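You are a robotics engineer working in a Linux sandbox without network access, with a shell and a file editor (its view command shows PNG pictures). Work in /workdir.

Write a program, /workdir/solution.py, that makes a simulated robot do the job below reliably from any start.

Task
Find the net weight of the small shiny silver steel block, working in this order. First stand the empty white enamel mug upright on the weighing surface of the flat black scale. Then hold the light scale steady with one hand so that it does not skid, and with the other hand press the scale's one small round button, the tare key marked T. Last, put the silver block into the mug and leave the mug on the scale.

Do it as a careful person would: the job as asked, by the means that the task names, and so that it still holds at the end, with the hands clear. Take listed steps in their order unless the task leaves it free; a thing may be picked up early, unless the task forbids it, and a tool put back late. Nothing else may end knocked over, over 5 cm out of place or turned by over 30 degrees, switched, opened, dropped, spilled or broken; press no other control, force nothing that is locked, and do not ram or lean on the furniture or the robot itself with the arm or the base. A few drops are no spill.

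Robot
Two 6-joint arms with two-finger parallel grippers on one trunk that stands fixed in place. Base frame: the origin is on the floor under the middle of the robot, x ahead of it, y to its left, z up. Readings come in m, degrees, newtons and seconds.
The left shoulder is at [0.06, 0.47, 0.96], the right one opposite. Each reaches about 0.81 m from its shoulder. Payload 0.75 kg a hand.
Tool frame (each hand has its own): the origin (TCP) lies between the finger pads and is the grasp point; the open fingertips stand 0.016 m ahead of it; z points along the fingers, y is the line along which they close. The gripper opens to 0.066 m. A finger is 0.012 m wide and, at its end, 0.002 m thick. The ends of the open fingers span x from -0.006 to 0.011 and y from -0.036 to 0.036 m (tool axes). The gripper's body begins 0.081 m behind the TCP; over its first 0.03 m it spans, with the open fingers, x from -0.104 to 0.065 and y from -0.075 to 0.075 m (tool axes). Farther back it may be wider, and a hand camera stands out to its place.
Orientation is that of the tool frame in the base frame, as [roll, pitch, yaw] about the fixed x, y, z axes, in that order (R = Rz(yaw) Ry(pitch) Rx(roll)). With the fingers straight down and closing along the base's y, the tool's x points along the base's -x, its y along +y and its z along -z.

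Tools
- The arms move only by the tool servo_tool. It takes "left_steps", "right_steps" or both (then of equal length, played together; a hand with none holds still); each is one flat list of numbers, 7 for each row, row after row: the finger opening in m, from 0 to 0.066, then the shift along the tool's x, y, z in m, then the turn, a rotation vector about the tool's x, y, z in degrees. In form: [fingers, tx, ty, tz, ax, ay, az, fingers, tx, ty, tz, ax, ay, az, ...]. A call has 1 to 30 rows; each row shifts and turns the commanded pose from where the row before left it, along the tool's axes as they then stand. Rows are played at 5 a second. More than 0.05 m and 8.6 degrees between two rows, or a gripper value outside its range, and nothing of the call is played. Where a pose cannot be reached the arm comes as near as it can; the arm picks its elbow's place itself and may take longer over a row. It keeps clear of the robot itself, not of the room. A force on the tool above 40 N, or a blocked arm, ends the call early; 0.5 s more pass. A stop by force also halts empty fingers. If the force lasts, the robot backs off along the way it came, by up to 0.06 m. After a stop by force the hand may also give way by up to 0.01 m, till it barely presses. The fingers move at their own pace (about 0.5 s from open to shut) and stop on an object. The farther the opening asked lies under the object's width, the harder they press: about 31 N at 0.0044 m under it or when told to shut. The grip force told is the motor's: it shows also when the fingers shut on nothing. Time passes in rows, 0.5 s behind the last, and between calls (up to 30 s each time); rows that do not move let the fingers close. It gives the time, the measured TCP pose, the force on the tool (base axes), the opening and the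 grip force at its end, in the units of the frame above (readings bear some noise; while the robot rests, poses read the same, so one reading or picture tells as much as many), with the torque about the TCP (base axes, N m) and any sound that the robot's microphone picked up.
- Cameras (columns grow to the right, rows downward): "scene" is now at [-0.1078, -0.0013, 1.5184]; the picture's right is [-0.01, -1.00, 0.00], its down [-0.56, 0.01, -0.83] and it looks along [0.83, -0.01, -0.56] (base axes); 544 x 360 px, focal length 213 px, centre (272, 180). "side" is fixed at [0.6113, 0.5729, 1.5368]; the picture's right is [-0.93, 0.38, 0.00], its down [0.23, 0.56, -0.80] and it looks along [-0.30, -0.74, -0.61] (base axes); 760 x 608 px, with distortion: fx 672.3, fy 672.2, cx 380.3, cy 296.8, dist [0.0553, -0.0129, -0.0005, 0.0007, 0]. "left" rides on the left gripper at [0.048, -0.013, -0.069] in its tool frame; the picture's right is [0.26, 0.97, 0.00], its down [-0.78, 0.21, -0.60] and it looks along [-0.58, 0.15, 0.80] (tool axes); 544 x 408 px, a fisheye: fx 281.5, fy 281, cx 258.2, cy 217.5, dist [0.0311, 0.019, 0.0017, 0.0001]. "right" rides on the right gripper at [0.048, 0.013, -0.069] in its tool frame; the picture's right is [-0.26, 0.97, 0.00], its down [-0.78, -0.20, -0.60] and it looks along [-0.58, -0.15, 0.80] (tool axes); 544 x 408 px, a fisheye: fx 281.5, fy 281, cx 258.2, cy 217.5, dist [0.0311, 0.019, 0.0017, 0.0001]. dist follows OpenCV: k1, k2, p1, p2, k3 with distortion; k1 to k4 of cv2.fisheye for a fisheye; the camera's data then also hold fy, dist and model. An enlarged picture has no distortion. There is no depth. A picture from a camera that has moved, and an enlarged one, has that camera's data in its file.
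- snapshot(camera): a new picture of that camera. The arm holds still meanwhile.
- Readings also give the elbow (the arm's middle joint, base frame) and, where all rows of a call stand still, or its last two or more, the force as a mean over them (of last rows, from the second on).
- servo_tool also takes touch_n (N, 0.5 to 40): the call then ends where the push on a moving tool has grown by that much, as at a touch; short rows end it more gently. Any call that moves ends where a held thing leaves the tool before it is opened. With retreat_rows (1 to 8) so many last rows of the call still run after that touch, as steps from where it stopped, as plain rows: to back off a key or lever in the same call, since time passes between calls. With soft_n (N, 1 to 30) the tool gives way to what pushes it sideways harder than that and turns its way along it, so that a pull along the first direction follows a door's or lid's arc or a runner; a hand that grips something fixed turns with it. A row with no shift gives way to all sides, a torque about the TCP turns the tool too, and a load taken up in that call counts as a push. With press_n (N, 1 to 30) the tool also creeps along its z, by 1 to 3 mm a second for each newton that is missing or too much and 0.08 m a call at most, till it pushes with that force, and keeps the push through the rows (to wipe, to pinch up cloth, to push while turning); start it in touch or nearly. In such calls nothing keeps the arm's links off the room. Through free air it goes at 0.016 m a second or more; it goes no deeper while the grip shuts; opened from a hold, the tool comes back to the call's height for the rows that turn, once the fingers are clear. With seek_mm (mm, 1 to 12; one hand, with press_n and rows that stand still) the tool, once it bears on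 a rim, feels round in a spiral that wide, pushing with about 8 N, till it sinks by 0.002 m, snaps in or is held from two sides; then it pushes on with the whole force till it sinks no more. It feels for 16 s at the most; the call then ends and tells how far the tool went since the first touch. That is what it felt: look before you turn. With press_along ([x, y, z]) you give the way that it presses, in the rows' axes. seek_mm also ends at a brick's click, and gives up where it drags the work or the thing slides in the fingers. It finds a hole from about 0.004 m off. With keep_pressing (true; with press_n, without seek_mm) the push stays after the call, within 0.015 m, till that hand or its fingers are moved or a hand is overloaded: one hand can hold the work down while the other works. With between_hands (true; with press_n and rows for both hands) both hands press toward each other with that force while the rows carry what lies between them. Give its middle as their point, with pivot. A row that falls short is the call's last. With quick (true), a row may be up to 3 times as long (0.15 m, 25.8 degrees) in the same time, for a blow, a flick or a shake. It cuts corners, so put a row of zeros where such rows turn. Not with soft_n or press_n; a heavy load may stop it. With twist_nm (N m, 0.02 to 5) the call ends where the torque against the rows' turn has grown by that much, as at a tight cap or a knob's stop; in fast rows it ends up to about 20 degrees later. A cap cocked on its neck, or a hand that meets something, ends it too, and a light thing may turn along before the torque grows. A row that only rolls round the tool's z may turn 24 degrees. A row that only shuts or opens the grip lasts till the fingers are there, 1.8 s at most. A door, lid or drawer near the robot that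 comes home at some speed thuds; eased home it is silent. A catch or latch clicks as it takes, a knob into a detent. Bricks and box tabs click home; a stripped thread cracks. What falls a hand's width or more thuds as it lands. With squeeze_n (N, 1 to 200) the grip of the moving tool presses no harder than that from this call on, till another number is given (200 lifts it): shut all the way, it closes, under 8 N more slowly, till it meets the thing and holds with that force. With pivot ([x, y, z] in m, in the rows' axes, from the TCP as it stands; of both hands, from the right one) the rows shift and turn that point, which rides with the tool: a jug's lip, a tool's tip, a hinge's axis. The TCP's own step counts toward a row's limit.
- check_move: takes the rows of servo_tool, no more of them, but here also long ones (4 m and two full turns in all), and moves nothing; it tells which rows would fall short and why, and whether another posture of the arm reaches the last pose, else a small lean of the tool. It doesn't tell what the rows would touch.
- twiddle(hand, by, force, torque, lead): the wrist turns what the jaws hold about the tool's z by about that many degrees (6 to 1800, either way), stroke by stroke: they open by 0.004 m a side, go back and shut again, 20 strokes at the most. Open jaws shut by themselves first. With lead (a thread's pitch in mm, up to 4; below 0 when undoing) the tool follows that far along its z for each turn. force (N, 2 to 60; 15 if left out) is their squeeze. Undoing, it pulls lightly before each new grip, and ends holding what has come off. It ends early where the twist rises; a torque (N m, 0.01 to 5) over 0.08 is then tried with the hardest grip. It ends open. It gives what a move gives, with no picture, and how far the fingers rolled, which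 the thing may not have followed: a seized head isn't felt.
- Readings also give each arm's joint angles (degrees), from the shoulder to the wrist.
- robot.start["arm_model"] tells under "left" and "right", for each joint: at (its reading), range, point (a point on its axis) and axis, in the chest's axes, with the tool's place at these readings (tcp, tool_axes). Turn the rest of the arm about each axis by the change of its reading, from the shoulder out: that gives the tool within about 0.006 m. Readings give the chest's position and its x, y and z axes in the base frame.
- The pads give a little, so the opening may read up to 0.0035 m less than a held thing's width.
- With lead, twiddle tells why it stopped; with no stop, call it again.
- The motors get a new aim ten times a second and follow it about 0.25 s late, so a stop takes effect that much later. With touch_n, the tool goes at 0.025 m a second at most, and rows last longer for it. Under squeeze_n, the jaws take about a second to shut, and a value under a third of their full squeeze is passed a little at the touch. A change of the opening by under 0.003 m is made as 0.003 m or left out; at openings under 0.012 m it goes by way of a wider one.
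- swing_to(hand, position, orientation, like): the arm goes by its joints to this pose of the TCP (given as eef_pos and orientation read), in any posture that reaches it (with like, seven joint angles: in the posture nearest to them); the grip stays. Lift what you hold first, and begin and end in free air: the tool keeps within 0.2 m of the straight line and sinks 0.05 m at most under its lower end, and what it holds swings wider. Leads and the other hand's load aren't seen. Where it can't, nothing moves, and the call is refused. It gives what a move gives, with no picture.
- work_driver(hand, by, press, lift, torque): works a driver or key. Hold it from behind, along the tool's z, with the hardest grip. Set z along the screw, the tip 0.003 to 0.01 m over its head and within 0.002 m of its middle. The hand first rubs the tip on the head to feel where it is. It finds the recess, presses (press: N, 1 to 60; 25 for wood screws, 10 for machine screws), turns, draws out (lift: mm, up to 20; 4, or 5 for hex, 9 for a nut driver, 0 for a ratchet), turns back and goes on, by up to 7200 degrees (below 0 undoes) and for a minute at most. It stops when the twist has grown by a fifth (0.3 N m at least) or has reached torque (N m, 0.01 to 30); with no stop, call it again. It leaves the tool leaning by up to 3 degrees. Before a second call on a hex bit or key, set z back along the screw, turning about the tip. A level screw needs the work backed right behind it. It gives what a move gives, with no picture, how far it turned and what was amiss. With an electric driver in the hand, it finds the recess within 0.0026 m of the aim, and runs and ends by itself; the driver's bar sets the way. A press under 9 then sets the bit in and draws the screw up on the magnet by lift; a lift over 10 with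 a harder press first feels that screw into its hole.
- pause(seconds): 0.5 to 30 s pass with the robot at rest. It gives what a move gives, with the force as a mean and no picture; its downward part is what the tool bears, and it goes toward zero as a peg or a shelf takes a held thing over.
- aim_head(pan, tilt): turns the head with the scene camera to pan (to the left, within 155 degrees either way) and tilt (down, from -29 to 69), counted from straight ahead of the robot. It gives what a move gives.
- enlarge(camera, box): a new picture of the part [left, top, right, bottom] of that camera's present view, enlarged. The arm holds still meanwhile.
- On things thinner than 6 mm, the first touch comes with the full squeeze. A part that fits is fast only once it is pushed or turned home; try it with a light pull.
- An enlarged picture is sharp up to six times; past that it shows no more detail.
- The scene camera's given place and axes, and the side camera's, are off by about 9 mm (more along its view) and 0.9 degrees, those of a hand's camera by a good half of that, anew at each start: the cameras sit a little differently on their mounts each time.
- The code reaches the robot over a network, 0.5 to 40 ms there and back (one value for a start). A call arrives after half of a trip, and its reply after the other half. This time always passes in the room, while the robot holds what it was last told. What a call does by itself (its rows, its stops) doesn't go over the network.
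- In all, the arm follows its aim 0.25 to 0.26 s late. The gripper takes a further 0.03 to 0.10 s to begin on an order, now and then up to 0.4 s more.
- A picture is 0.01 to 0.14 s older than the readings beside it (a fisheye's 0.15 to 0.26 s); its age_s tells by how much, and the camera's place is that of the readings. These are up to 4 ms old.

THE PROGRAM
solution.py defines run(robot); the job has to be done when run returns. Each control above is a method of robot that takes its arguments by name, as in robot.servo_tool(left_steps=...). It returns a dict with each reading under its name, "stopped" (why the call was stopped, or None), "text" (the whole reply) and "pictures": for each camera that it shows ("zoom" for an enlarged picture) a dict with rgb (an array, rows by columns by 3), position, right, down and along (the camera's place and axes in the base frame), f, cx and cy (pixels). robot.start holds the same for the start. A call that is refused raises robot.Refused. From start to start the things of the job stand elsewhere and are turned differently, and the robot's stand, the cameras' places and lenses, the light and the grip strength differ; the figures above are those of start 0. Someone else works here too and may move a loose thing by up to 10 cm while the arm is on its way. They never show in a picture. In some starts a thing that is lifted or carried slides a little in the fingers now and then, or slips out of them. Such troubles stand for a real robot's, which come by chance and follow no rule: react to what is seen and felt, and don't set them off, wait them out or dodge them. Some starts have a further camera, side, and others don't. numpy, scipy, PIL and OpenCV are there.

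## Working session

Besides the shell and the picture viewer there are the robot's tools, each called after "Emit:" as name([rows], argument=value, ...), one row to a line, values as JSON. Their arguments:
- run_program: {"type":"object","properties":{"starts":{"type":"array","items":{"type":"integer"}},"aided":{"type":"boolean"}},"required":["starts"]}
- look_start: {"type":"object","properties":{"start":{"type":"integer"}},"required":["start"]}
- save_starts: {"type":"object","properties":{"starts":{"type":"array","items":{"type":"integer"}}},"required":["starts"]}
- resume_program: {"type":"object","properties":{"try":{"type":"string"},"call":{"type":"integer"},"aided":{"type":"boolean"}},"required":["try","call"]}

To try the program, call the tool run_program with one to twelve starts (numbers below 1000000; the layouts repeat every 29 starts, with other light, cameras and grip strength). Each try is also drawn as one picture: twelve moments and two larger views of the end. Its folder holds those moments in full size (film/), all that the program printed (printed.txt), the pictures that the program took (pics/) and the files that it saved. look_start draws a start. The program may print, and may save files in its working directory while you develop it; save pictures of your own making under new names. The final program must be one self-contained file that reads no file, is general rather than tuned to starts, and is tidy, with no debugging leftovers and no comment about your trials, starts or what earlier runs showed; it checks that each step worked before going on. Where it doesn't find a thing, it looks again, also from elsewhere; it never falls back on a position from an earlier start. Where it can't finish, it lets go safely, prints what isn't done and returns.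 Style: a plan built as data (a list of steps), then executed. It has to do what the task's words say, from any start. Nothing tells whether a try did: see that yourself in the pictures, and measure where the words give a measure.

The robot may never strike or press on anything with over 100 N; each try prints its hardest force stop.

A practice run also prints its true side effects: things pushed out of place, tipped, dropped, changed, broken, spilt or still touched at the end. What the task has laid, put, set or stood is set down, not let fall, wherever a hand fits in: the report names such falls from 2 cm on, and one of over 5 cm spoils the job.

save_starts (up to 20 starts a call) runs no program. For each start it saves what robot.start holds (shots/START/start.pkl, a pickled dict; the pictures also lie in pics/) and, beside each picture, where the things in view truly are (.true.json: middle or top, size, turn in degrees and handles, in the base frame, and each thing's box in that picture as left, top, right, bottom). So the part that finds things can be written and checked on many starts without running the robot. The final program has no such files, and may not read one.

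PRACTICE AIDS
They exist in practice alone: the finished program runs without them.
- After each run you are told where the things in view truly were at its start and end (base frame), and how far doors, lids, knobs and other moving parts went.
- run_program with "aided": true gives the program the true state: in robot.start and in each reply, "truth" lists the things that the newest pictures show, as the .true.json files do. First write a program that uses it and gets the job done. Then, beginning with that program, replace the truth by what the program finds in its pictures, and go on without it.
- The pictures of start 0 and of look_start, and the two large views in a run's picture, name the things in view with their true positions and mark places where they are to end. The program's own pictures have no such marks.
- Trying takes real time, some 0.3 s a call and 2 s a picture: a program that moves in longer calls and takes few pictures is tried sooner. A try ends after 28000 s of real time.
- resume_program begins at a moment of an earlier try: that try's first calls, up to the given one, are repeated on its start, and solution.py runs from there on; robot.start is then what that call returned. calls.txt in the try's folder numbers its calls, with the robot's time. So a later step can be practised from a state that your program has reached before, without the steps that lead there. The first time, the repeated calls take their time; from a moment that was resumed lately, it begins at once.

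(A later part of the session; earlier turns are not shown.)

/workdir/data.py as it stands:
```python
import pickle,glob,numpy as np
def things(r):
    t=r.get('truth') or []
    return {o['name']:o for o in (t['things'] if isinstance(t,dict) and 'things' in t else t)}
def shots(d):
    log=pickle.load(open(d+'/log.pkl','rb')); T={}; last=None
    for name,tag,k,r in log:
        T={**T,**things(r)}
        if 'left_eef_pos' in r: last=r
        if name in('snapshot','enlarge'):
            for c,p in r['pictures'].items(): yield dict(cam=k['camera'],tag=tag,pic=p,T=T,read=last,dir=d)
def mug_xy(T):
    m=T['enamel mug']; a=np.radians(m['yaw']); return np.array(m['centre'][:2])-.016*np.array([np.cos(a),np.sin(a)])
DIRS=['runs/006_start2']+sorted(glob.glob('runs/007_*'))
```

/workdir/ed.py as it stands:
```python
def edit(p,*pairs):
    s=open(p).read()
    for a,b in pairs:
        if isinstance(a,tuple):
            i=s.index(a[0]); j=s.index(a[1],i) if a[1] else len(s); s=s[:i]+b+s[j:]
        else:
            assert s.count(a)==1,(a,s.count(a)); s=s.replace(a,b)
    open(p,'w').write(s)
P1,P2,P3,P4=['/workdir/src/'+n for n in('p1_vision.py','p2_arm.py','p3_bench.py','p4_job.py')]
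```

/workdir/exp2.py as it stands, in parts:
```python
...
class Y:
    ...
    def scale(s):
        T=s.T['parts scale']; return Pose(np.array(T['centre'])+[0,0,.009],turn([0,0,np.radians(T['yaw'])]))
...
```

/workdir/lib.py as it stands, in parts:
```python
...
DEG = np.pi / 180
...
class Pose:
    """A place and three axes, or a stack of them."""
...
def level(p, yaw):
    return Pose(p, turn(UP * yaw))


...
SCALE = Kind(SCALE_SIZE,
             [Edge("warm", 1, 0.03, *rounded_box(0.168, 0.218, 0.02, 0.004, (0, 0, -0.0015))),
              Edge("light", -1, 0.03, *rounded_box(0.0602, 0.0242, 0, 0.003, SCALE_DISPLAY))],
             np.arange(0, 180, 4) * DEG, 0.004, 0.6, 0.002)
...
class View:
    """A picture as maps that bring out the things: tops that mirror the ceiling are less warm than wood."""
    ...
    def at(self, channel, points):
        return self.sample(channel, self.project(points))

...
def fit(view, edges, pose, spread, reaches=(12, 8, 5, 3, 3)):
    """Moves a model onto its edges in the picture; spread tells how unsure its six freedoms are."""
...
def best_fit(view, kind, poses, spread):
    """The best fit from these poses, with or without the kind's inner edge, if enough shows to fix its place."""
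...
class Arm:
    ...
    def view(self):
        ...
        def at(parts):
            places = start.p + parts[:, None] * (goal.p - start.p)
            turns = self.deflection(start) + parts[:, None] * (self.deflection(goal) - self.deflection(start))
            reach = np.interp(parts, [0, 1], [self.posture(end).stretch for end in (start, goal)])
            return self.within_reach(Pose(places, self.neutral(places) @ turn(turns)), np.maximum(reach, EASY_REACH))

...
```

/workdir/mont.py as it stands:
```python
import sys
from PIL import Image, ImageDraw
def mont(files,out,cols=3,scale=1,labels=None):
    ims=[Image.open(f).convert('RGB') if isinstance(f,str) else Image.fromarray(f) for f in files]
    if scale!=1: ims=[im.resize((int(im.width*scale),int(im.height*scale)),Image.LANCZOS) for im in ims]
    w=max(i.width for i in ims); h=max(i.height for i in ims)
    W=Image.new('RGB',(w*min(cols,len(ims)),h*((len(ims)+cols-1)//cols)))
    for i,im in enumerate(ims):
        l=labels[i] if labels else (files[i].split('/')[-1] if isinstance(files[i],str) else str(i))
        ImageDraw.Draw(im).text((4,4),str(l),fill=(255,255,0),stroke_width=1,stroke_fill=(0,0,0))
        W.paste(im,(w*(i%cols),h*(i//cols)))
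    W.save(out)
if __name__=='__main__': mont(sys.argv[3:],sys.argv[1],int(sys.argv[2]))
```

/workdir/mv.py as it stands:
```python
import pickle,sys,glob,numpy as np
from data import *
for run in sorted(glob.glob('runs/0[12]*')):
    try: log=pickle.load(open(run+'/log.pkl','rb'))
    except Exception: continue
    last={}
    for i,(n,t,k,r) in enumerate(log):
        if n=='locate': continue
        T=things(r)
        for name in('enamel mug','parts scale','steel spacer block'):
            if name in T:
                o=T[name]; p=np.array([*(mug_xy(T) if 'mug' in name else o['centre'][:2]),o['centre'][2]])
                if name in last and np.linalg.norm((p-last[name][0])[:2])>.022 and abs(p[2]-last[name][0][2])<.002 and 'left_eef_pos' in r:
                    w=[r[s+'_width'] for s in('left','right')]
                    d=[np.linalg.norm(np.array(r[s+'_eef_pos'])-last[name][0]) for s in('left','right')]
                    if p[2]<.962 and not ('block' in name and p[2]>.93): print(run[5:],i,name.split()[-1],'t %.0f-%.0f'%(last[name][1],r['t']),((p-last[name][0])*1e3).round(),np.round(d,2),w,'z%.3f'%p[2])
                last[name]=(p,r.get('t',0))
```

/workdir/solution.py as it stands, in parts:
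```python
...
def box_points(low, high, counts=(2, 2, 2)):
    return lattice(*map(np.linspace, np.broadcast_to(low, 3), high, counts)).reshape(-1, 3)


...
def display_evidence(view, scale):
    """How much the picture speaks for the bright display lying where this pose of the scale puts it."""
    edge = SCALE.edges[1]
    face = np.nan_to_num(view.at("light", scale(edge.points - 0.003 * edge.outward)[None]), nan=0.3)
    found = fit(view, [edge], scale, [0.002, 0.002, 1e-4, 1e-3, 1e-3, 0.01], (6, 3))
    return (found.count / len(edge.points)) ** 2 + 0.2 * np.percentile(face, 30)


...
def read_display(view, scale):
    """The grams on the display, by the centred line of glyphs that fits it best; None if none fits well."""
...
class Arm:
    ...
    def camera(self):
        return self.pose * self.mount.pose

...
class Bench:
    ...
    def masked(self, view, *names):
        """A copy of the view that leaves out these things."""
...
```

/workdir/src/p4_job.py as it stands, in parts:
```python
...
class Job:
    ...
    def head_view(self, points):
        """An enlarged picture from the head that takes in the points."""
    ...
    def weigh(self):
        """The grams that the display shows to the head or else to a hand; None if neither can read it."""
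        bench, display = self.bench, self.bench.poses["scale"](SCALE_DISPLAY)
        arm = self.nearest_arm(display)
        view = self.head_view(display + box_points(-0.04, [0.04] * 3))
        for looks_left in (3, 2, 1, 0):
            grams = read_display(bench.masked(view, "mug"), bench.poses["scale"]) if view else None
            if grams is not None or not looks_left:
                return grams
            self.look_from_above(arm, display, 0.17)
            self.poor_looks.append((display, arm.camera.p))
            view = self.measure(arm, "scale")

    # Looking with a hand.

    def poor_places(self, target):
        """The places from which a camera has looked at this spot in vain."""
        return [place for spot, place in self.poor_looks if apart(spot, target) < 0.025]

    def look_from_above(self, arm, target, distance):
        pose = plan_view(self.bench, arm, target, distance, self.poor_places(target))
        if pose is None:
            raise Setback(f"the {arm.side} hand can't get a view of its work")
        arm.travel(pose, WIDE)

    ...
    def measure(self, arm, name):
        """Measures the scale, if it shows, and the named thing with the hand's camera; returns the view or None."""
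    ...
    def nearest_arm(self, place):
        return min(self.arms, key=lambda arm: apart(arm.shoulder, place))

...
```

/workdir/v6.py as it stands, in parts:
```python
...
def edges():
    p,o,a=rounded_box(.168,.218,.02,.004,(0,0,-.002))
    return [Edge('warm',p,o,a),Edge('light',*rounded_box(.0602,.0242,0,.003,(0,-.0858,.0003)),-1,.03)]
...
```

View /tmp/b.png

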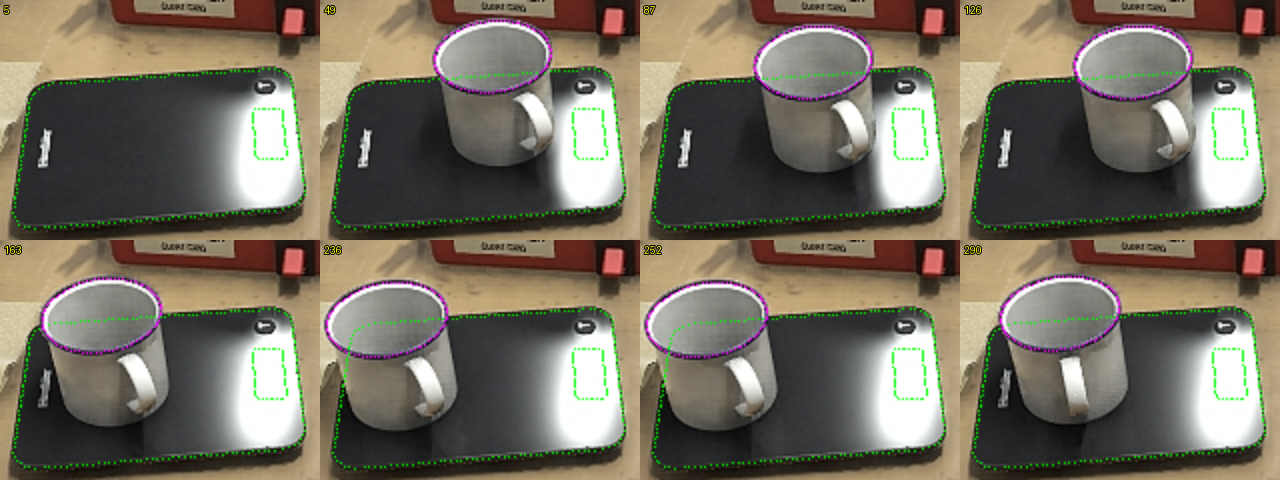

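```bash
cd /workdir && R=runs/032_start1006/pics && python3 -c "
from mont import mont
mont(['$R/'+n+'.png' for n in '010_left 015_left 054_left 059_left 131_left 168_right 174_left 183_right 184_zoom 200_left 201_zoom 205_left 206_zoom 242_left 246_left'.split()],'/tmp/b.png',4,.6)"; sed -n 165,236p runs/032_start1006/calls.txt | awk '{printf "%s:%s:%s ",$1,$2,substr($4,1,5)}'
```

```text
165:217.5:servo 166:218.7:servo 167:219.8:servo 168:223.7:servo 169:224.9:servo 170:225.9:pause 171:225.9:snaps 172:226.2:enlar 173:227.7:servo 174:228.7:pause 175:228.7:snaps 176:228.9:enlar 177:230.5:servo 178:231.4:servo 179:232.3:servo 180:233.3:servo 181:234.2:servo 182:235.2:pause 183:236.3:servo 184:237.5:servo 185:238.7:servo 186:239.8:servo 187:240.9:servo 188:242.1:servo 189:243.2:servo 190:244.3:servo 191:245.4:servo 192:246.7:servo 193:247.9:servo 194:249.0:servo 195:250.0:pause 196:251.7:servo 197:252.6:servo 198:255.9:servo 199:256.7:swing 200:258.4:servo 201:259.5:servo 202:263.6:servo 203:264.3:swing 204:264.4:enlar 205:265.2:enlar 206:269.4:servo 207:270.5:servo 208:271.5:pause 209:271.5:snaps 210:276.3:servo 211:277.4:servo 212:278.4:pause 213:278.4:snaps 214:280.4:servo 215:281.1:servo 216:283.8:servo 217:284.5:swing 218:284.6:enlar 219:291.6:servo 220:292.5:servo 221:293.5:pause 222:293.5:snaps 223:300.4:servo 224:302.7:servo 225:303.6:servo 226:304.6:pause 227:304.6:snaps 228:311.4:servo 229:312.3:servo 230:313.3:pause 231:313.3:snaps 232:314.9:servo 233:316.0:servo 234:317.1:servo 235:318.0:servo 236:319.0:servo 
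```

View /tmp/b.png

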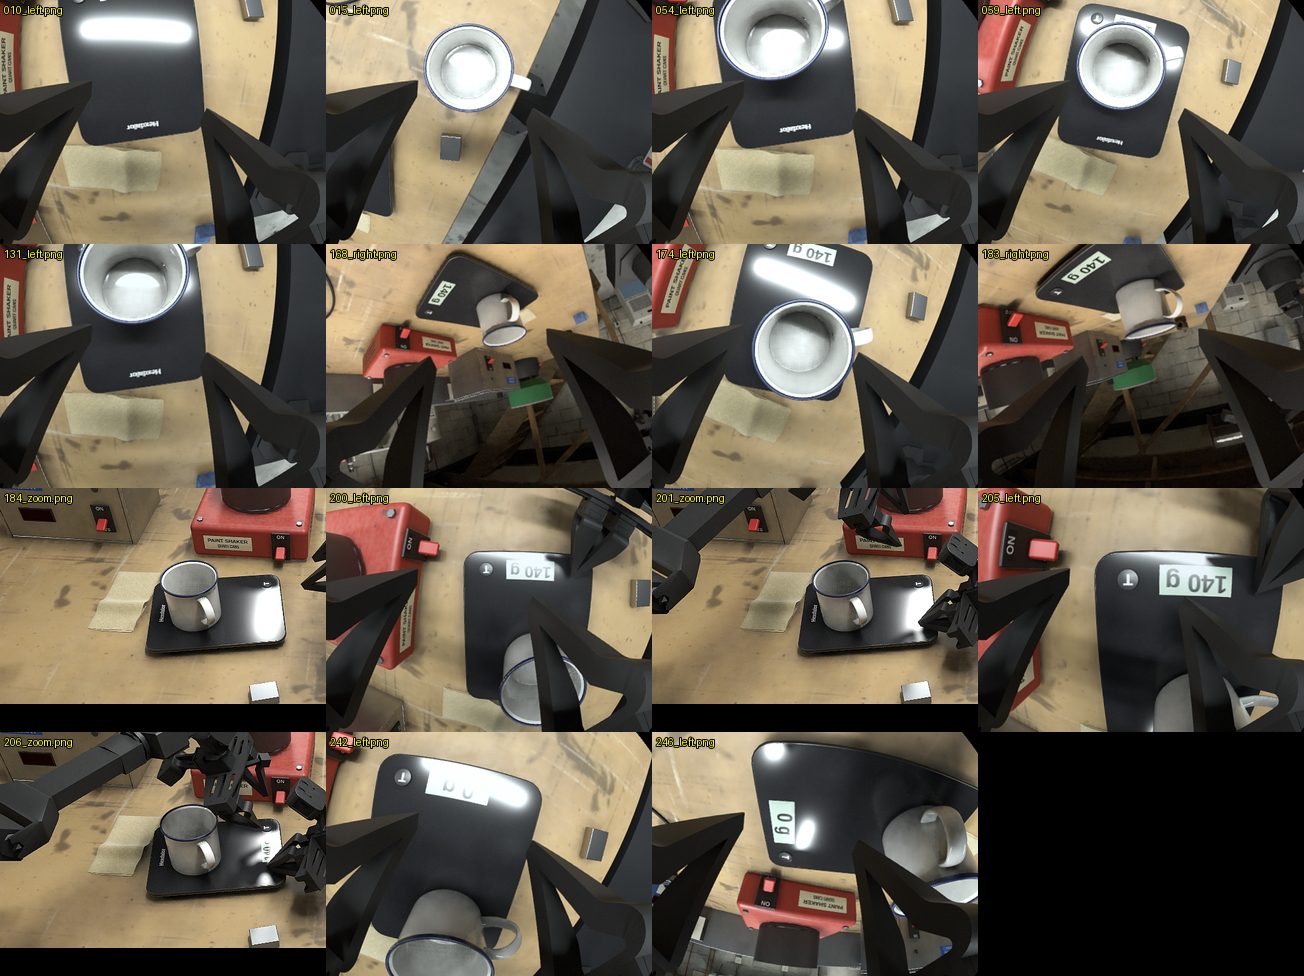

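```bash
cd /workdir && python3 -c "
from mont import mont
L=[('1000','170_left 220_left 224_left 228_left'),('1003','175_left 228_left 232_left 236_left'),('1007','165_left 216_left 221_left 225_left')]
F=[('runs/032_start%s/pics/%s.png'%(s,n),s+' '+n) for s,ns in L for n in ns.split()]
mont([f for f,_ in F],'/tmp/b.png',4,.65,[l for _,l in F])"
cat > ev.py <<'E'
# features of the display test at the true and the wrong end, from aided logs
import sys,glob,pickle,numpy as np
from lib import *
from multiprocessing import Pool
def feats(view,scale):
    edge=SCALE.edges[1]
    face=view.at("light",scale(edge.points-0.003*edge.outward)[None])[0]
    f=fit(view,[edge],scale,[0.002,0.002,1e-4,1e-3,1e-3,0.01],(6,3))
    return f.count/len(edge.points),face
def one(d):
    out=[]
    try: log=pickle.load(open(d+'/log.pkl','rb'))
    except Exception: return out
    pic=None; yaw=None; done=None
    for i,(n,t,k,r) in enumerate(log):
        if n!='locate':
            T=r.get('truth') or []
            for o in (T['things'] if isinstance(T,dict) and 'things' in T else T):
                if o['name']=='parts scale': yaw=o['yaw']*DEG
            if n in('snapshot','enlarge'): pic=list(r['pictures'].values())[0]
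        elif t=='scale' and r['points'] is not None and yaw is not None and pic is not done:
            done=pic; hand=pic.get('model')=='fisheye'
            if not hand and k['spread'][2]<.01: continue
            v=View(pic,Pose(*k['camera'])); sh=v.maps['clear'].shape
            v.maps['clear']=np.unpackbits(k['clear'])[:sh[0]*sh[1]].reshape(sh).astype(np.float32)
            f=best_fit(v,SCALE,[Pose(*p) for p in k['poses']],k['spread'])
            if not f or (hand and f.count<=.55*180): continue
            P=f.pose
            if np.cos(P.yaw-yaw)<0: P=P*level((0,0,0),np.pi)
            out.append((d,i,hand,feats(v,P),feats(v,P*level((0,0,0),np.pi))))
    return out
if __name__=='__main__':
    R=sum(Pool(8).map(one,sorted(glob.glob('runs/02[3-9]_*'))),[]); pickle.dump(R,open('/tmp/ev.pkl','wb')); print(len(R))
E
nproc; timeout 560 python3 ev.py
```

```text
2
1119
```

View /tmp/b.png

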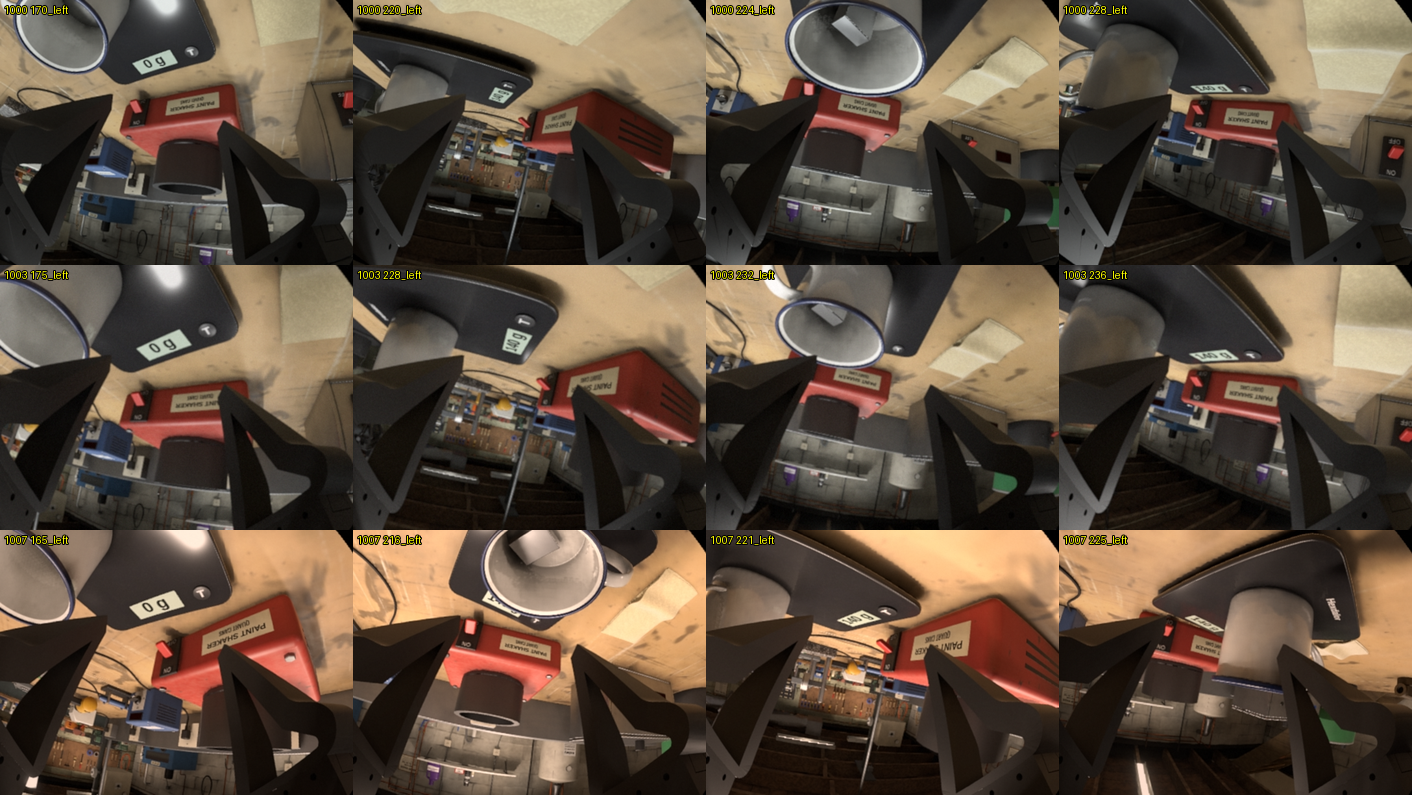

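```bash
cd /workdir && python3 - <<'E'
import pickle,numpy as np,warnings; warnings.simplefilter('ignore')
np.set_printoptions(precision=2,suppress=True,linewidth=170)
R=pickle.load(open('/tmp/ev.pkl','rb'))
def old(c,f): return c**2+.2*np.percentile(np.nan_to_num(f,nan=.3),30)
def dark(f,t): return (f<t).mean()
def new(c,f,t=.3,w=.5): 
    d=dark(f,t); return c**2*(1-d)-w*d
for hand in (True,False):
    S=[r for r in R if r[2]==hand]
    print('hand' if hand else 'head',len(S))
    mt=np.array([np.nanmedian(r[3][1]) for r in S]); mw=np.array([np.nanmedian(r[4][1]) for r in S])
    print(' median light true ',np.nanpercentile(mt,[0,1,5,25,50,100]),'hidden',np.isnan(mt).sum())
    print(' median light wrong',np.nanpercentile(mw,[0,25,50,75,95,99,100]),'hidden',np.isnan(mw).sum())
    print(' count wrong',np.percentile([r[4][0] for r in S],[50,75,95,99,100]))
    for nm,fn in [('old',old)]+[('new %.2f %.1f'%(t,w),lambda c,f,t=t,w=w:new(c,f,t,w)) for t in(.25,.3,.35) for w in(.3,.5)]:
        e=np.array([fn(*r[3])-fn(*r[4]) for r in S])
        print('  ',nm,'wrong sign',(e<-.01).sum(),'pct',np.percentile(e,[0,.5,1,5,10,25,50]))
e=[(round(new(*r[3])-new(*r[4]),2),r[0][5:],r[1],r[2],round(r[3][0],2),round(dark(r[3][1],.3),2),round(r[4][0],2),round(dark(r[4][1],.3),2)) for r in R]
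for x in sorted(e)[:10]: print(*x)
E
python3 mv.py | awk '{k=$1" "$3; gsub(/[\[\]]/," "); a[k]+=$6; b[k]+=$7} END{for(k in a) printf "%d ", sqrt(a[k]^2+b[k]^2)}' | tr ' ' '\n' | sort -n | tr '\n' ' '
```

```text
hand 699
 median light true  [0.39 0.51 0.68 0.79 0.87 1.03] hidden 12
 median light wrong [0.06 0.21 0.24 0.28 0.47 0.78 1.03] hidden 368
 count wrong [0.   0.14 0.3  0.34 0.36]
   old wrong sign 25 pct [-0.11 -0.07 -0.07  0.03  0.18  0.64  1.03]
   new 0.25 0.3 wrong sign 7 pct [-0.08 -0.04  0.01  0.18  0.31  0.56  0.97]
   new 0.25 0.5 wrong sign 7 pct [-0.08 -0.04  0.01  0.22  0.37  0.61  0.99]
   new 0.30 0.3 wrong sign 2 pct [-0.08  0.04  0.08  0.22  0.33  0.58  1.  ]
   new 0.30 0.5 wrong sign 2 pct [-0.08  0.05  0.09  0.3   0.39  0.63  1.  ]
   new 0.35 0.3 wrong sign 1 pct [-0.08  0.05  0.09  0.23  0.33  0.59  1.  ]
   new 0.35 0.5 wrong sign 1 pct [-0.08  0.06  0.09  0.3   0.4   0.63  1.  ]
head 420
 median light true  [0.29 0.4  0.45 0.62 0.71 1.03] hidden 0
 median light wrong [0.13 0.19 0.32 0.42 1.   1.03 1.03] hidden 0
 count wrong [0.3  0.32 0.46 0.64 0.68]
   old wrong sign 35 pct [-0.33 -0.27 -0.06 -0.03  0.    0.11  0.72]
   new 0.25 0.3 wrong sign 0 pct [-0.    0.03  0.03  0.06  0.16  0.3   0.79]
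   new 0.25 0.5 wrong sign 0 pct [0.05 0.06 0.08 0.14 0.28 0.42 0.87]
   new 0.30 0.3 wrong sign 0 pct [0.02 0.06 0.07 0.12 0.19 0.32 0.79]
   new 0.30 0.5 wrong sign 1 pct [-0.01  0.14  0.15  0.24  0.31  0.5   0.91]
   new 0.35 0.3 wrong sign 1 pct [-0.03  0.09  0.1   0.15  0.19  0.31  0.79]
   new 0.35 0.5 wrong sign 1 pct [-0.07  0.05  0.18  0.26  0.34  0.5   0.91]
-0.08 028_start193 87 True 0.0 0.0 0.29 0.0
-0.02 023_start77 134 True 0.23 0.0 0.27 0.0
-0.01 029_start178 87 False 0.59 0.62 0.29 0.43
0.01 025_start173 163 True 0.38 0.0 0.36 0.0
0.05 024_start129 140 True 0.21 0.0 0.0 0.0
0.05 024_start142 171 True 0.23 0.0 0.0 0.0
0.05 026_start177 132 True 0.18 0.0 0.02 0.04
0.08 027_start179 447 False 0.48 0.0 0.64 0.29
0.08 029_start39 184 True 0.29 0.0 0.0 0.0
0.09 028_start192 151 True 0.23 0.0 0.0 0.07
23 23 26 29 29 30 30 30 31 44 46 47 50 51 52 53 55 56 56 57 58 58 59 60 60 61 62 62 64 67 67 80 80 81 84 85 85 87 89 93 95 98 99 100 126 
```

```bash
cd /workdir && python3 - <<'E'
from ed import *
edit(P1,
('''    face = np.nan_to_num(view.at("light", scale(edge.points - 0.003 * edge.outward)[None]), nan=0.3)
''','''    dark = np.mean(view.at("light", scale(edge.points - 0.003 * edge.outward)[None]) < 0.28)
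'''),
('''    return (found.count / len(edge.points)) ** 2 + 0.2 * np.percentile(face, 30)
''','''    return (1 - dark) * (found.count / len(edge.points)) ** 2 - 0.5 * dark
'''),
('"""How much the picture speaks for the bright display lying where this pose of the scale puts it."""',
 '"""How much the picture speaks for the display lying where this pose puts it; a dark spot speaks against it."""'))
edit(P4,
(('''        arm = self.nearest_arm(display)
''','''
    # Looking with a hand.'''),
'''        arm = self.nearest_arm(display)

        def read(view):
            return read_display(bench.masked(view, "mug"), bench.poses["scale"]) if view else None

        grams = read(self.head_view(display + box_points(-0.04, [0.04] * 3)))
        for _ in range(3):
            if grams is not None:
                break
            self.look_from_above(arm, display, 0.17)
            grams = read(self.measure(arm, "scale"))
            if grams is None:
                self.poor_looks.append((display, arm.camera.p))
        return grams
'''))
E
./mk final; grep -n -A20 "def weigh" src/p4_job.py
printf 'def run(robot):\n    pass\n' > solution.py
```

```text
1586 lib.py
121:    def weigh(self):
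122-        """The grams that the display shows to the head or else to a hand; None if neither can read it."""
123-        bench, display = self.bench, self.bench.poses["scale"](SCALE_DISPLAY)
124-        arm = self.nearest_arm(display)
125-
126-        def read(view):
127-            return read_display(bench.masked(view, "mug"), bench.poses["scale"]) if view else None
128-
129-        grams = read(self.head_view(display + box_points(-0.04, [0.04] * 3)))
130-        for _ in range(3):
131-            if grams is not None:
132-                break
133-            self.look_from_above(arm, display, 0.17)
134-            grams = read(self.measure(arm, "scale"))
135-            if grams is None:
136-                self.poor_looks.append((display, arm.camera.p))
137-        return grams
138-
139-    # Looking with a hand.
140-
141-    def poor_places(self, target):
```

Emit:
resume_program(try="032_start1006", call=182, aided=true)

```text
start 1006: the program ran to its end; ended at 235 s after 0 calls; force stops 0; side effects: scale is still touched; picture: runs/033_start1006/film.png
truly, at the start (base frame, m): enamel mug middle [0.348, -0.019, 0.94], turned -170.0 degrees; parts scale pan top [0.503, 0.217, 0.918], turned 11.0 degrees; parts scale middle [0.506, 0.199, 0.909], turned 11.0 degrees; parts scale tare button middle [0.577, 0.125, 0.919], slid to -0.0 (shut 0.0, open 0.002); steel spacer block middle [0.344, 0.098, 0.907], turned 107.0 degrees; wire splice with sleeve middle [0.4, -0.55, 0.907], turned 100.0 degrees; tinned lug on a board middle [0.4, -0.37, 0.911], turned -90.0 degrees; dial gauge plunger middle [0.55, -0.29, 1.054], slid to -0.0 (shut 0.0, open 0.03); solder spool middle [0.5, -0.403, 0.914], turned -90.0 degrees; dial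 gauge stand middle [0.563, -0.29, 0.995], turned -90.0 degrees; tapper spindle middle [0.46, -0.81, 1.06], slid to 0.0 (shut 0.0, open 0.012); finishing rag middle [0.533, 0.364, 0.902], its own corners [[0.613, 0.328, 0.901], [0.609, 0.328, 0.903], [0.46, 0.331, 0.901], [0.457, 0.334, 0.901]], 55% lying open; powder coated bracket middle [0.34, 0.55, 0.917], turned 100.0 degrees; tapper crank middle [0.46, -0.869, 1.151], turned to 0.0 degrees (shut 0.0, open 4320.0); paint shaker switch middle [0.654, 0.11, 0.929], turned to -0.0 degrees (shut 0.0, open 50.0)
truly, at the end (base frame, m): enamel mug middle [0.476, 0.221, 0.958], turned -143.0 degrees; parts scale pan top [0.503, 0.217, 0.918], turned 11.0 degrees; parts scale middle [0.506, 0.199, 0.909], turned 11.0 degrees; parts scale tare button middle [0.577, 0.125, 0.919], slid to -0.0 (shut 0.0, open 0.002); steel spacer block middle [0.344, 0.098, 0.907], turned 107.0 degrees; paint shaker switch middle [0.654, 0.11, 0.929], turned to -0.0 degrees (shut 0.0, open 50.0); paint shaker middle [0.773, 0.17, 0.935], turned -90.0 degrees; paint shaker cradle middle [0.78, 0.17, 1.001], turned to -40.0 degrees (shut -40.0, open 40.0); finishing rag middle [0.533, 0.364, 0.902], its own corners [[0.613, 0.328, 0.901], [0.609, 0.328, 0.903], [0.46, 0.331, 0.901], [0.457, 0.334, 0.901]], 55% lying open; tape drawer middle [0.476, 0.302, 0.765], slid to 0.0 (shut 0.0, open 0.328); soldering iron lead middle [0.624, -0.144, 0.906]; ultrasonic cleaner switch middle [0.679, 0.45, 0.954], turned to -0.0 degrees (shut 0.0, open 50.0); screwdriver drawer middle [0.476, -0.203, 0.765], slid to -0.0 (shut 0.0, open 0.328); soldering station dial middle [0.778, -0.15, 0.934], turned to 0.0 degrees (shut 0.0, open 200.0); soldering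 station middle [0.81, -0.182, 0.95], turned -90.0 degrees; dial gauge stand middle [0.563, -0.29, 0.995], turned -90.0 degrees
truly, parts that move: parts scale tare button slides from 0 (shut) to 2 (open) mm: -0 at the start, -0 to -0 on the way, -0 at the end; dial gauge plunger slides from 0 (shut) to 30 (open) mm: -0 at the start, -0 to -0 on the way, -0 at the end; tapper spindle slides from 0 (shut) to 12 (open) mm: 0 at the start, 0 to 0 on the way, 0 at the end; tapper crank turns from 0 (shut) to 4320 (open) degrees: 0 at the start, 0 to 0 on the way, 0 at the end; paint shaker switch turns from 0 (shut) to 50 (open) degrees: -0 at the start, -0 to -0 on the way, -0 at the end; ultrasonic cleaner switch turns from 0 (shut) to 50 (open) degrees: -0 at the start, -0 to -0 on the way, -0 at the end; tape drawer slides from 0 (shut) to 328 (open) mm: 0 at the start, 0 to 0 on the way, 0 at the end; paint shaker cradle turns from -40 (shut) to 40 (open) degrees: -40 at the start, -40 to -40 on the way, -40 at the end
```

```bash
cd /workdir && ./mk final && ls -d runs/033* && cmp lib.py solution.py && echo restored
```

```text
1586 lib.py
runs/033_start1006
restored
```

```bash
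cd /workdir && cmp lib.py solution.py && wc -l solution.py && ls
```

```text
1586 solution.py
b131.py
bc.py
bh.py
bs.py
cal.py
counter
data.py
dev.py
disp.pkl
ds.py
e1.py
e10.py
e2.py
e3.py
e4.py
e5.py
e6.py
e7.py
e8.py
e9.py
ed.py
el.py
ev.py
exp2.py
explib.py
fs2.py
fstat.py
hb.py
hb2.py
hb3.py
hb4.py
hb5.py
hm.py
hv.py
kin.py
lag.py
lagstat.py
layouts.png
lib.py
mc.py
mk
mont.py
ms.py
ms2.py
ms3.py
ms4.py
ms5.py
ms6.py
ms7.py
ms8.py
mv.py
nv
o1.py
o2.py
o3.py
o4.py
o5.py
oh.py
old
pics
pv.py
rb.py
rd.py
rf.py
rh.py
rp.py
runs
shots
sm
solution.py
src
start0
t1.py
t10.py
t11.py
t12.py
t13.py
t2.py
t3.py
t4.py
t5.py
t6.py
t7.py
t8.py
t9.py
tr.py
truth.py
v0.py
v1.py
v2.py
v3.py
v4.py
v5.py
v6.py
v7.py
vcore.py
x1.py
zm.py
```

Emit:
run_program(starts=[1012,1013,1014,1015,1016,1017,1018,1019,1020,1021,1022,1023])

```text
start 1012: the program ran to its end; ended at 225 s after 166 calls; force stops 0; side effects: none; picture: runs/034_start1012/film.png
truly, at the start (base frame, m): enamel mug middle [0.384, -0.086, 0.94], turned -14.0 degrees; parts scale pan top [0.496, 0.104, 0.918], turned 86.0 degrees; parts scale middle [0.514, 0.103, 0.909], turned 86.0 degrees; parts scale tare button middle [0.604, 0.152, 0.919], slid to -0.0 (shut 0.0, open 0.002); steel spacer block middle [0.315, 0.171, 0.907], turned -144.0 degrees; tinned lug on a board middle [0.4, -0.42, 0.911], turned -90.0 degrees; dial gauge plunger middle [0.55, -0.34, 1.054], slid to -0.0 (shut 0.0, open 0.03); wire splice with sleeve middle [0.4, -0.6, 0.907], turned 100.0 degrees; solder spool middle [0.5, -0.453, 0.914], turned -90.0 degrees; dial gauge stand middle [0.563, -0.34, 0.995], turned -90.0 degrees; finishing rag middle [0.533, 0.314, 0.902], its own corners [[0.613,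 0.278, 0.901], [0.609, 0.278, 0.903], [0.46, 0.281, 0.901], [0.457, 0.284, 0.901]], 55% lying open
truly, at the end (base frame, m): enamel mug middle [0.484, 0.086, 0.958], turned -42.0 degrees; parts scale pan top [0.496, 0.104, 0.918], turned 86.0 degrees; parts scale middle [0.514, 0.103, 0.909], turned 86.0 degrees; parts scale tare button middle [0.604, 0.152, 0.919], slid to -0.0 (shut 0.0, open 0.002); steel spacer block middle [0.484, 0.083, 0.943], turned -42.0 degrees; powder coated bracket middle [0.34, 0.5, 0.917], turned 100.0 degrees; tinned lug on a board middle [0.4, -0.42, 0.911], turned -90.0 degrees; gummed carburetor middle [0.42, 0.6, 0.926], turned 105.0 degrees; wire splice with sleeve middle [0.4, -0.6, 0.907], turned 100.0 degrees; dial gauge plunger middle [0.55, -0.34, 1.054], slid to -0.0 (shut 0.0, open 0.03); solder spool middle [0.5, -0.453, 0.914], turned -90.0 degrees; dial gauge stand middle [0.563, -0.34, 0.995], turned -90.0 degrees; finishing rag middle [0.533, 0.314, 0.902], its own corners [[0.613, 0.278, 0.901], [0.609, 0.278, 0.903], [0.46, 0.281, 0.901], [0.457, 0.284, 0.901]], 55% lying open
truly, parts that move: parts scale tare button slides from 0 (shut) to 2 (open) mm: -0 at the start, -0 to 1.9 on the way, -0 at the end; dial gauge plunger slides from 0 (shut) to 30 (open) mm: -0 at the start, -0 to -0 on the way, -0 at the end; paint shaker switch turns from 0 (shut) to 50 (open) degrees: -0 at the start, -0 to -0 on the way, -0 at the end; paint shaker cradle turns from -40 (shut) to 40 (open) degrees: -40 at the start, -40 to -40 on the way, -40 at the end; tape drawer slides from 0 (shut) to 328 (open) mm: 0 at the start, 0 to 0 on the way, 0 at the end; ultrasonic cleaner switch turns from 0 (shut) to 50 (open) degrees: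 -0 at the start, -0 to -0 on the way, -0 at the end; screwdriver drawer slides from 0 (shut) to 328 (open) mm: -0 at the start, -0 to -0 on the way, -0 at the end; soldering station dial turns from 0 (shut) to 200 (open) degrees: 0 at the start, 0 to 0 on the way, 0 at the end
Done; the display shows a net weight of 140 g.

start 1013: the program ran to its end; ended at 263 s after 194 calls; force stops 0; side effects: none; picture: runs/034_start1013/film.png
truly, at the start (base frame, m): enamel mug middle [0.391, -0.147, 0.94], turned 148.0 degrees; parts scale pan top [0.472, 0.091, 0.918], turned 67.0 degrees; parts scale middle [0.489, 0.084, 0.909], turned 67.0 degrees; hydraulic shop press middle [-2.18, -0.57, 0.765], turned 90.0 degrees; parts scale tare button middle [0.59, 0.101, 0.919], slid to -0.0 (shut 0.0, open 0.002); steel spacer block middle [0.324, 0.03, 0.907], turned 83.0 degrees; dial gauge plunger middle [0.55, -0.39, 1.054], slid to -0.0 (shut 0.0, open 0.03); finishing rag middle [0.533, 0.264, 0.902], its own corners [[0.613, 0.228, 0.901], [0.609, 0.228, 0.903], [0.46, 0.231, 0.901], [0.457, 0.234, 0.901]], 55% lying open; powder coated bracket middle [0.34, 0.45, 0.917], turned 100.0 degrees
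truly, at the end (base frame, m): enamel mug middle [0.465, 0.11, 0.958], turned 85.0 degrees; parts scale pan top [0.472, 0.091, 0.918], turned 67.0 degrees; parts scale middle [0.489, 0.084, 0.909], turned 67.0 degrees; hydraulic shop press middle [-2.18, -0.57, 0.765], turned 90.0 degrees; parts scale tare button middle [0.59, 0.101, 0.919], slid to -0.0 (shut 0.0, open 0.002); steel spacer block middle [0.473, 0.087, 0.929], turned 139.0 degrees; powder coated bracket middle [0.34, 0.45, 0.917], turned 100.0 degrees; tinned lug on a board middle [0.4, -0.47, 0.911], turned -90.0 degrees; gummed carburetor middle [0.42, 0.55, 0.926], turned 105.0 degrees; dial gauge plunger middle [0.55, -0.39, 1.054], slid to -0.0 (shut 0.0, open 0.03); wire splice with sleeve middle [0.4, -0.65, 0.907], turned 100.0 degrees; solder spool middle [0.5, -0.503, 0.914], turned -90.0 degrees; dial gauge stand middle [0.563, -0.39, 0.995], turned -90.0 degrees; finishing rag middle [0.533, 0.264, 0.902], its own corners [[0.613, 0.228, 0.901], [0.609, 0.228, 0.903], [0.46, 0.231, 0.901], [0.457, 0.234, 0.901]], 55% lying open; rusty coat hook middle [0.4, 0.8, 0.919], turned 110.0 degrees
truly, parts that move: parts scale tare button slides from 0 (shut) to 2 (open) mm: -0 at the start, -0 to 1.4 on the way, -0 at the end; dial gauge plunger slides from 0 (shut) to 30 (open) mm: -0 at the start, -0 to -0 on the way, -0 at the end; paint shaker switch turns from 0 (shut) to 50 (open) degrees: -0 at the start, -0 to -0 on the way, -0 at the end; tape drawer slides from 0 (shut) to 328 (open) mm: 0 at the start, 0 to 0 on the way, 0 at the end; paint shaker cradle turns from -40 (shut) to 40 (open) degrees: -40 at the start, -40 to -40 on the way, -40 at the end; screwdriver drawer slides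 from 0 (shut) to 328 (open) mm: -0 at the start, -0 to -0 on the way, -0 at the end; soldering station dial turns from 0 (shut) to 200 (open) degrees: 0 at the start, 0 to 0 on the way, 0 at the end; ultrasonic cleaner switch turns from 0 (shut) to 50 (open) degrees: -0 at the start, -0 to -0 on the way, -0 at the end
Done; the display shows a net weight of 140 g.

start 1014: the program ran to its end; ended at 304 s after 218 calls; force stops 0; side effects: none; picture: runs/034_start1014/film.png
truly, at the start (base frame, m): enamel mug middle [0.359, -0.006, 0.94], turned -103.0 degrees; parts scale pan top [0.538, 0.29, 0.918], turned 2.0 degrees; parts scale middle [0.539, 0.272, 0.909], turned 2.0 degrees; hydraulic shop press middle [-2.18, -0.37, 0.765], turned 90.0 degrees; parts scale tare button middle [0.598, 0.188, 0.919], slid to -0.0 (shut 0.0, open 0.002); steel spacer block middle [0.333, 0.326, 0.907], turned 22.0 degrees; wire splice with sleeve middle [0.4, -0.45, 0.907], turned 100.0 degrees; tapper spindle middle [0.46, -0.71, 1.06], slid to 0.0 (shut 0.0, open 0.012); tinned lug on a board middle [0.4, -0.27, 0.911], turned -90.0 degrees; tapper crank middle [0.46, -0.769, 1.151], turned to 0.0 degrees (shut 0.0, open 4320.0); solder spool middle [0.5, -0.303, 0.914], turned -90.0 degrees; dial gauge plunger middle [0.55, -0.19, 1.054], slid to -0.0 (shut 0.0, open 0.03); finishing rag middle [0.533, 0.464, 0.902], its own corners [[0.613, 0.428, 0.901], [0.609, 0.428, 0.903], [0.46, 0.431, 0.901], [0.457, 0.434, 0.901]], 55% lying open; powder coated bracket middle [0.34, 0.65, 0.917], turned 100.0 degrees; marker drawer middle [0.476, -0.548, 0.765], slid to 0.0 (shut 0.0, open 0.328); dial gauge stand middle [0.563, -0.19, 0.995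], turned -90.0 degrees
truly, at the end (base frame, m): enamel mug middle [0.531, 0.266, 0.958], turned -102.0 degrees; parts scale pan top [0.541, 0.259, 0.918], turned 2.0 degrees; parts scale middle [0.541, 0.241, 0.909], turned 2.0 degrees; hydraulic shop press middle [-2.18, -0.37, 0.765], turned 90.0 degrees; parts scale tare button middle [0.599, 0.157, 0.919], slid to -0.0 (shut 0.0, open 0.002); steel spacer block middle [0.546, 0.274, 0.929], turned -20.0 degrees; wire splice with sleeve middle [0.4, -0.45, 0.907], turned 100.0 degrees; powder coated bracket middle [0.34, 0.65, 0.917], turned 100.0 degrees; tinned lug on a board middle [0.4, -0.27, 0.911], turned -90.0 degrees; tapper crank middle [0.46, -0.769, 1.151], turned to 0.0 degrees (shut 0.0, open 4320.0); finishing rag middle [0.533, 0.464, 0.902], its own corners [[0.613, 0.428, 0.901], [0.609, 0.428, 0.903], [0.46, 0.431, 0.901], [0.457, 0.434, 0.901]], 55% lying open; gummed carburetor middle [0.42, 0.75, 0.926], turned 105.0 degrees; solder spool middle [0.5, -0.303, 0.914], turned -90.0 degrees; dial gauge plunger middle [0.55, -0.19, 1.054], slid to -0.0 (shut 0.0, open 0.03)
truly, parts that move: parts scale tare button slides from 0 (shut) to 2 (open) mm: -0 at the start, -0 to 1.1 on the way, -0 at the end; tapper spindle slides from 0 (shut) to 12 (open) mm: 0 at the start, 0 to 0 on the way, 0 at the end; tapper crank turns from 0 (shut) to 4320 (open) degrees: 0 at the start, 0 to 0 on the way, 0 at the end; dial gauge plunger slides from 0 (shut) to 30 (open) mm: -0 at the start, -0 to -0 on the way, -0 at the end; marker drawer slides from 0 (shut) to 328 (open) mm: 0 at the start, 0 to 0 on the way, 0 at the end; paint shaker switch turns from 0 (shut) to 50 (open) degrees: -0 at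 the start, -0 to -0 on the way, -0 at the end; paint shaker cradle turns from -40 (shut) to 40 (open) degrees: -40 at the start, -40 to -40 on the way, -40 at the end; ultrasonic cleaner switch turns from 0 (shut) to 50 (open) degrees: -0 at the start, -0 to -0 on the way, -0 at the end
Trying to stand the mug on the scale: the left arm was stopped: stopped in row 5 (left hand): the held thing left the tool; the commanded pose is now the measured one
Done; the display shows a net weight of 140 g.

start 1015: the program ran to its end; ended at 233 s after 173 calls; force stops 0; side effects: none; picture: runs/034_start1015/film.png
truly, at the start (base frame, m): enamel mug middle [0.449, -0.153, 0.94], turned -136.0 degrees; parts scale pan top [0.532, 0.12, 0.918], turned -103.0 degrees; parts scale middle [0.515, 0.124, 0.909], turned -103.0 degrees; parts scale tare button middle [0.419, 0.09, 0.919], slid to -0.0 (shut 0.0, open 0.002); steel spacer block middle [0.351, 0.02, 0.907], turned -100.0 degrees; dial gauge plunger middle [0.6, -0.34, 1.054], slid to -0.0 (shut 0.0, open 0.03); tinned lug on a board middle [0.45, -0.42, 0.911], turned -90.0 degrees
truly, at the end (base frame, m): enamel mug middle [0.535, 0.112, 0.958], turned -86.0 degrees; parts scale pan top [0.533, 0.12, 0.918], turned -103.0 degrees; parts scale middle [0.515, 0.124, 0.909], turned -103.0 degrees; parts scale tare button middle [0.419, 0.09, 0.919], slid to -0.0 (shut 0.0, open 0.002); steel spacer block middle [0.549, 0.118, 0.943], turned 143.0 degrees; powder coated bracket middle [0.39, 0.5, 0.917], turned 100.0 degrees; tinned lug on a board middle [0.45, -0.42, 0.911], turned -90.0 degrees; gummed carburetor middle [0.47, 0.6, 0.926], turned 105.0 degrees; wire splice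 with sleeve middle [0.45, -0.6, 0.907], turned 100.0 degrees; dial gauge plunger middle [0.6, -0.34, 1.054], slid to -0.0 (shut 0.0, open 0.03); solder spool middle [0.55, -0.452, 0.914], turned -90.0 degrees; finishing rag middle [0.583, 0.314, 0.902], its own corners [[0.663, 0.279, 0.901], [0.659, 0.279, 0.903], [0.51, 0.281, 0.901], [0.507, 0.284, 0.901]], 55% lying open; dial gauge stand middle [0.613, -0.34, 0.995], turned -90.0 degrees
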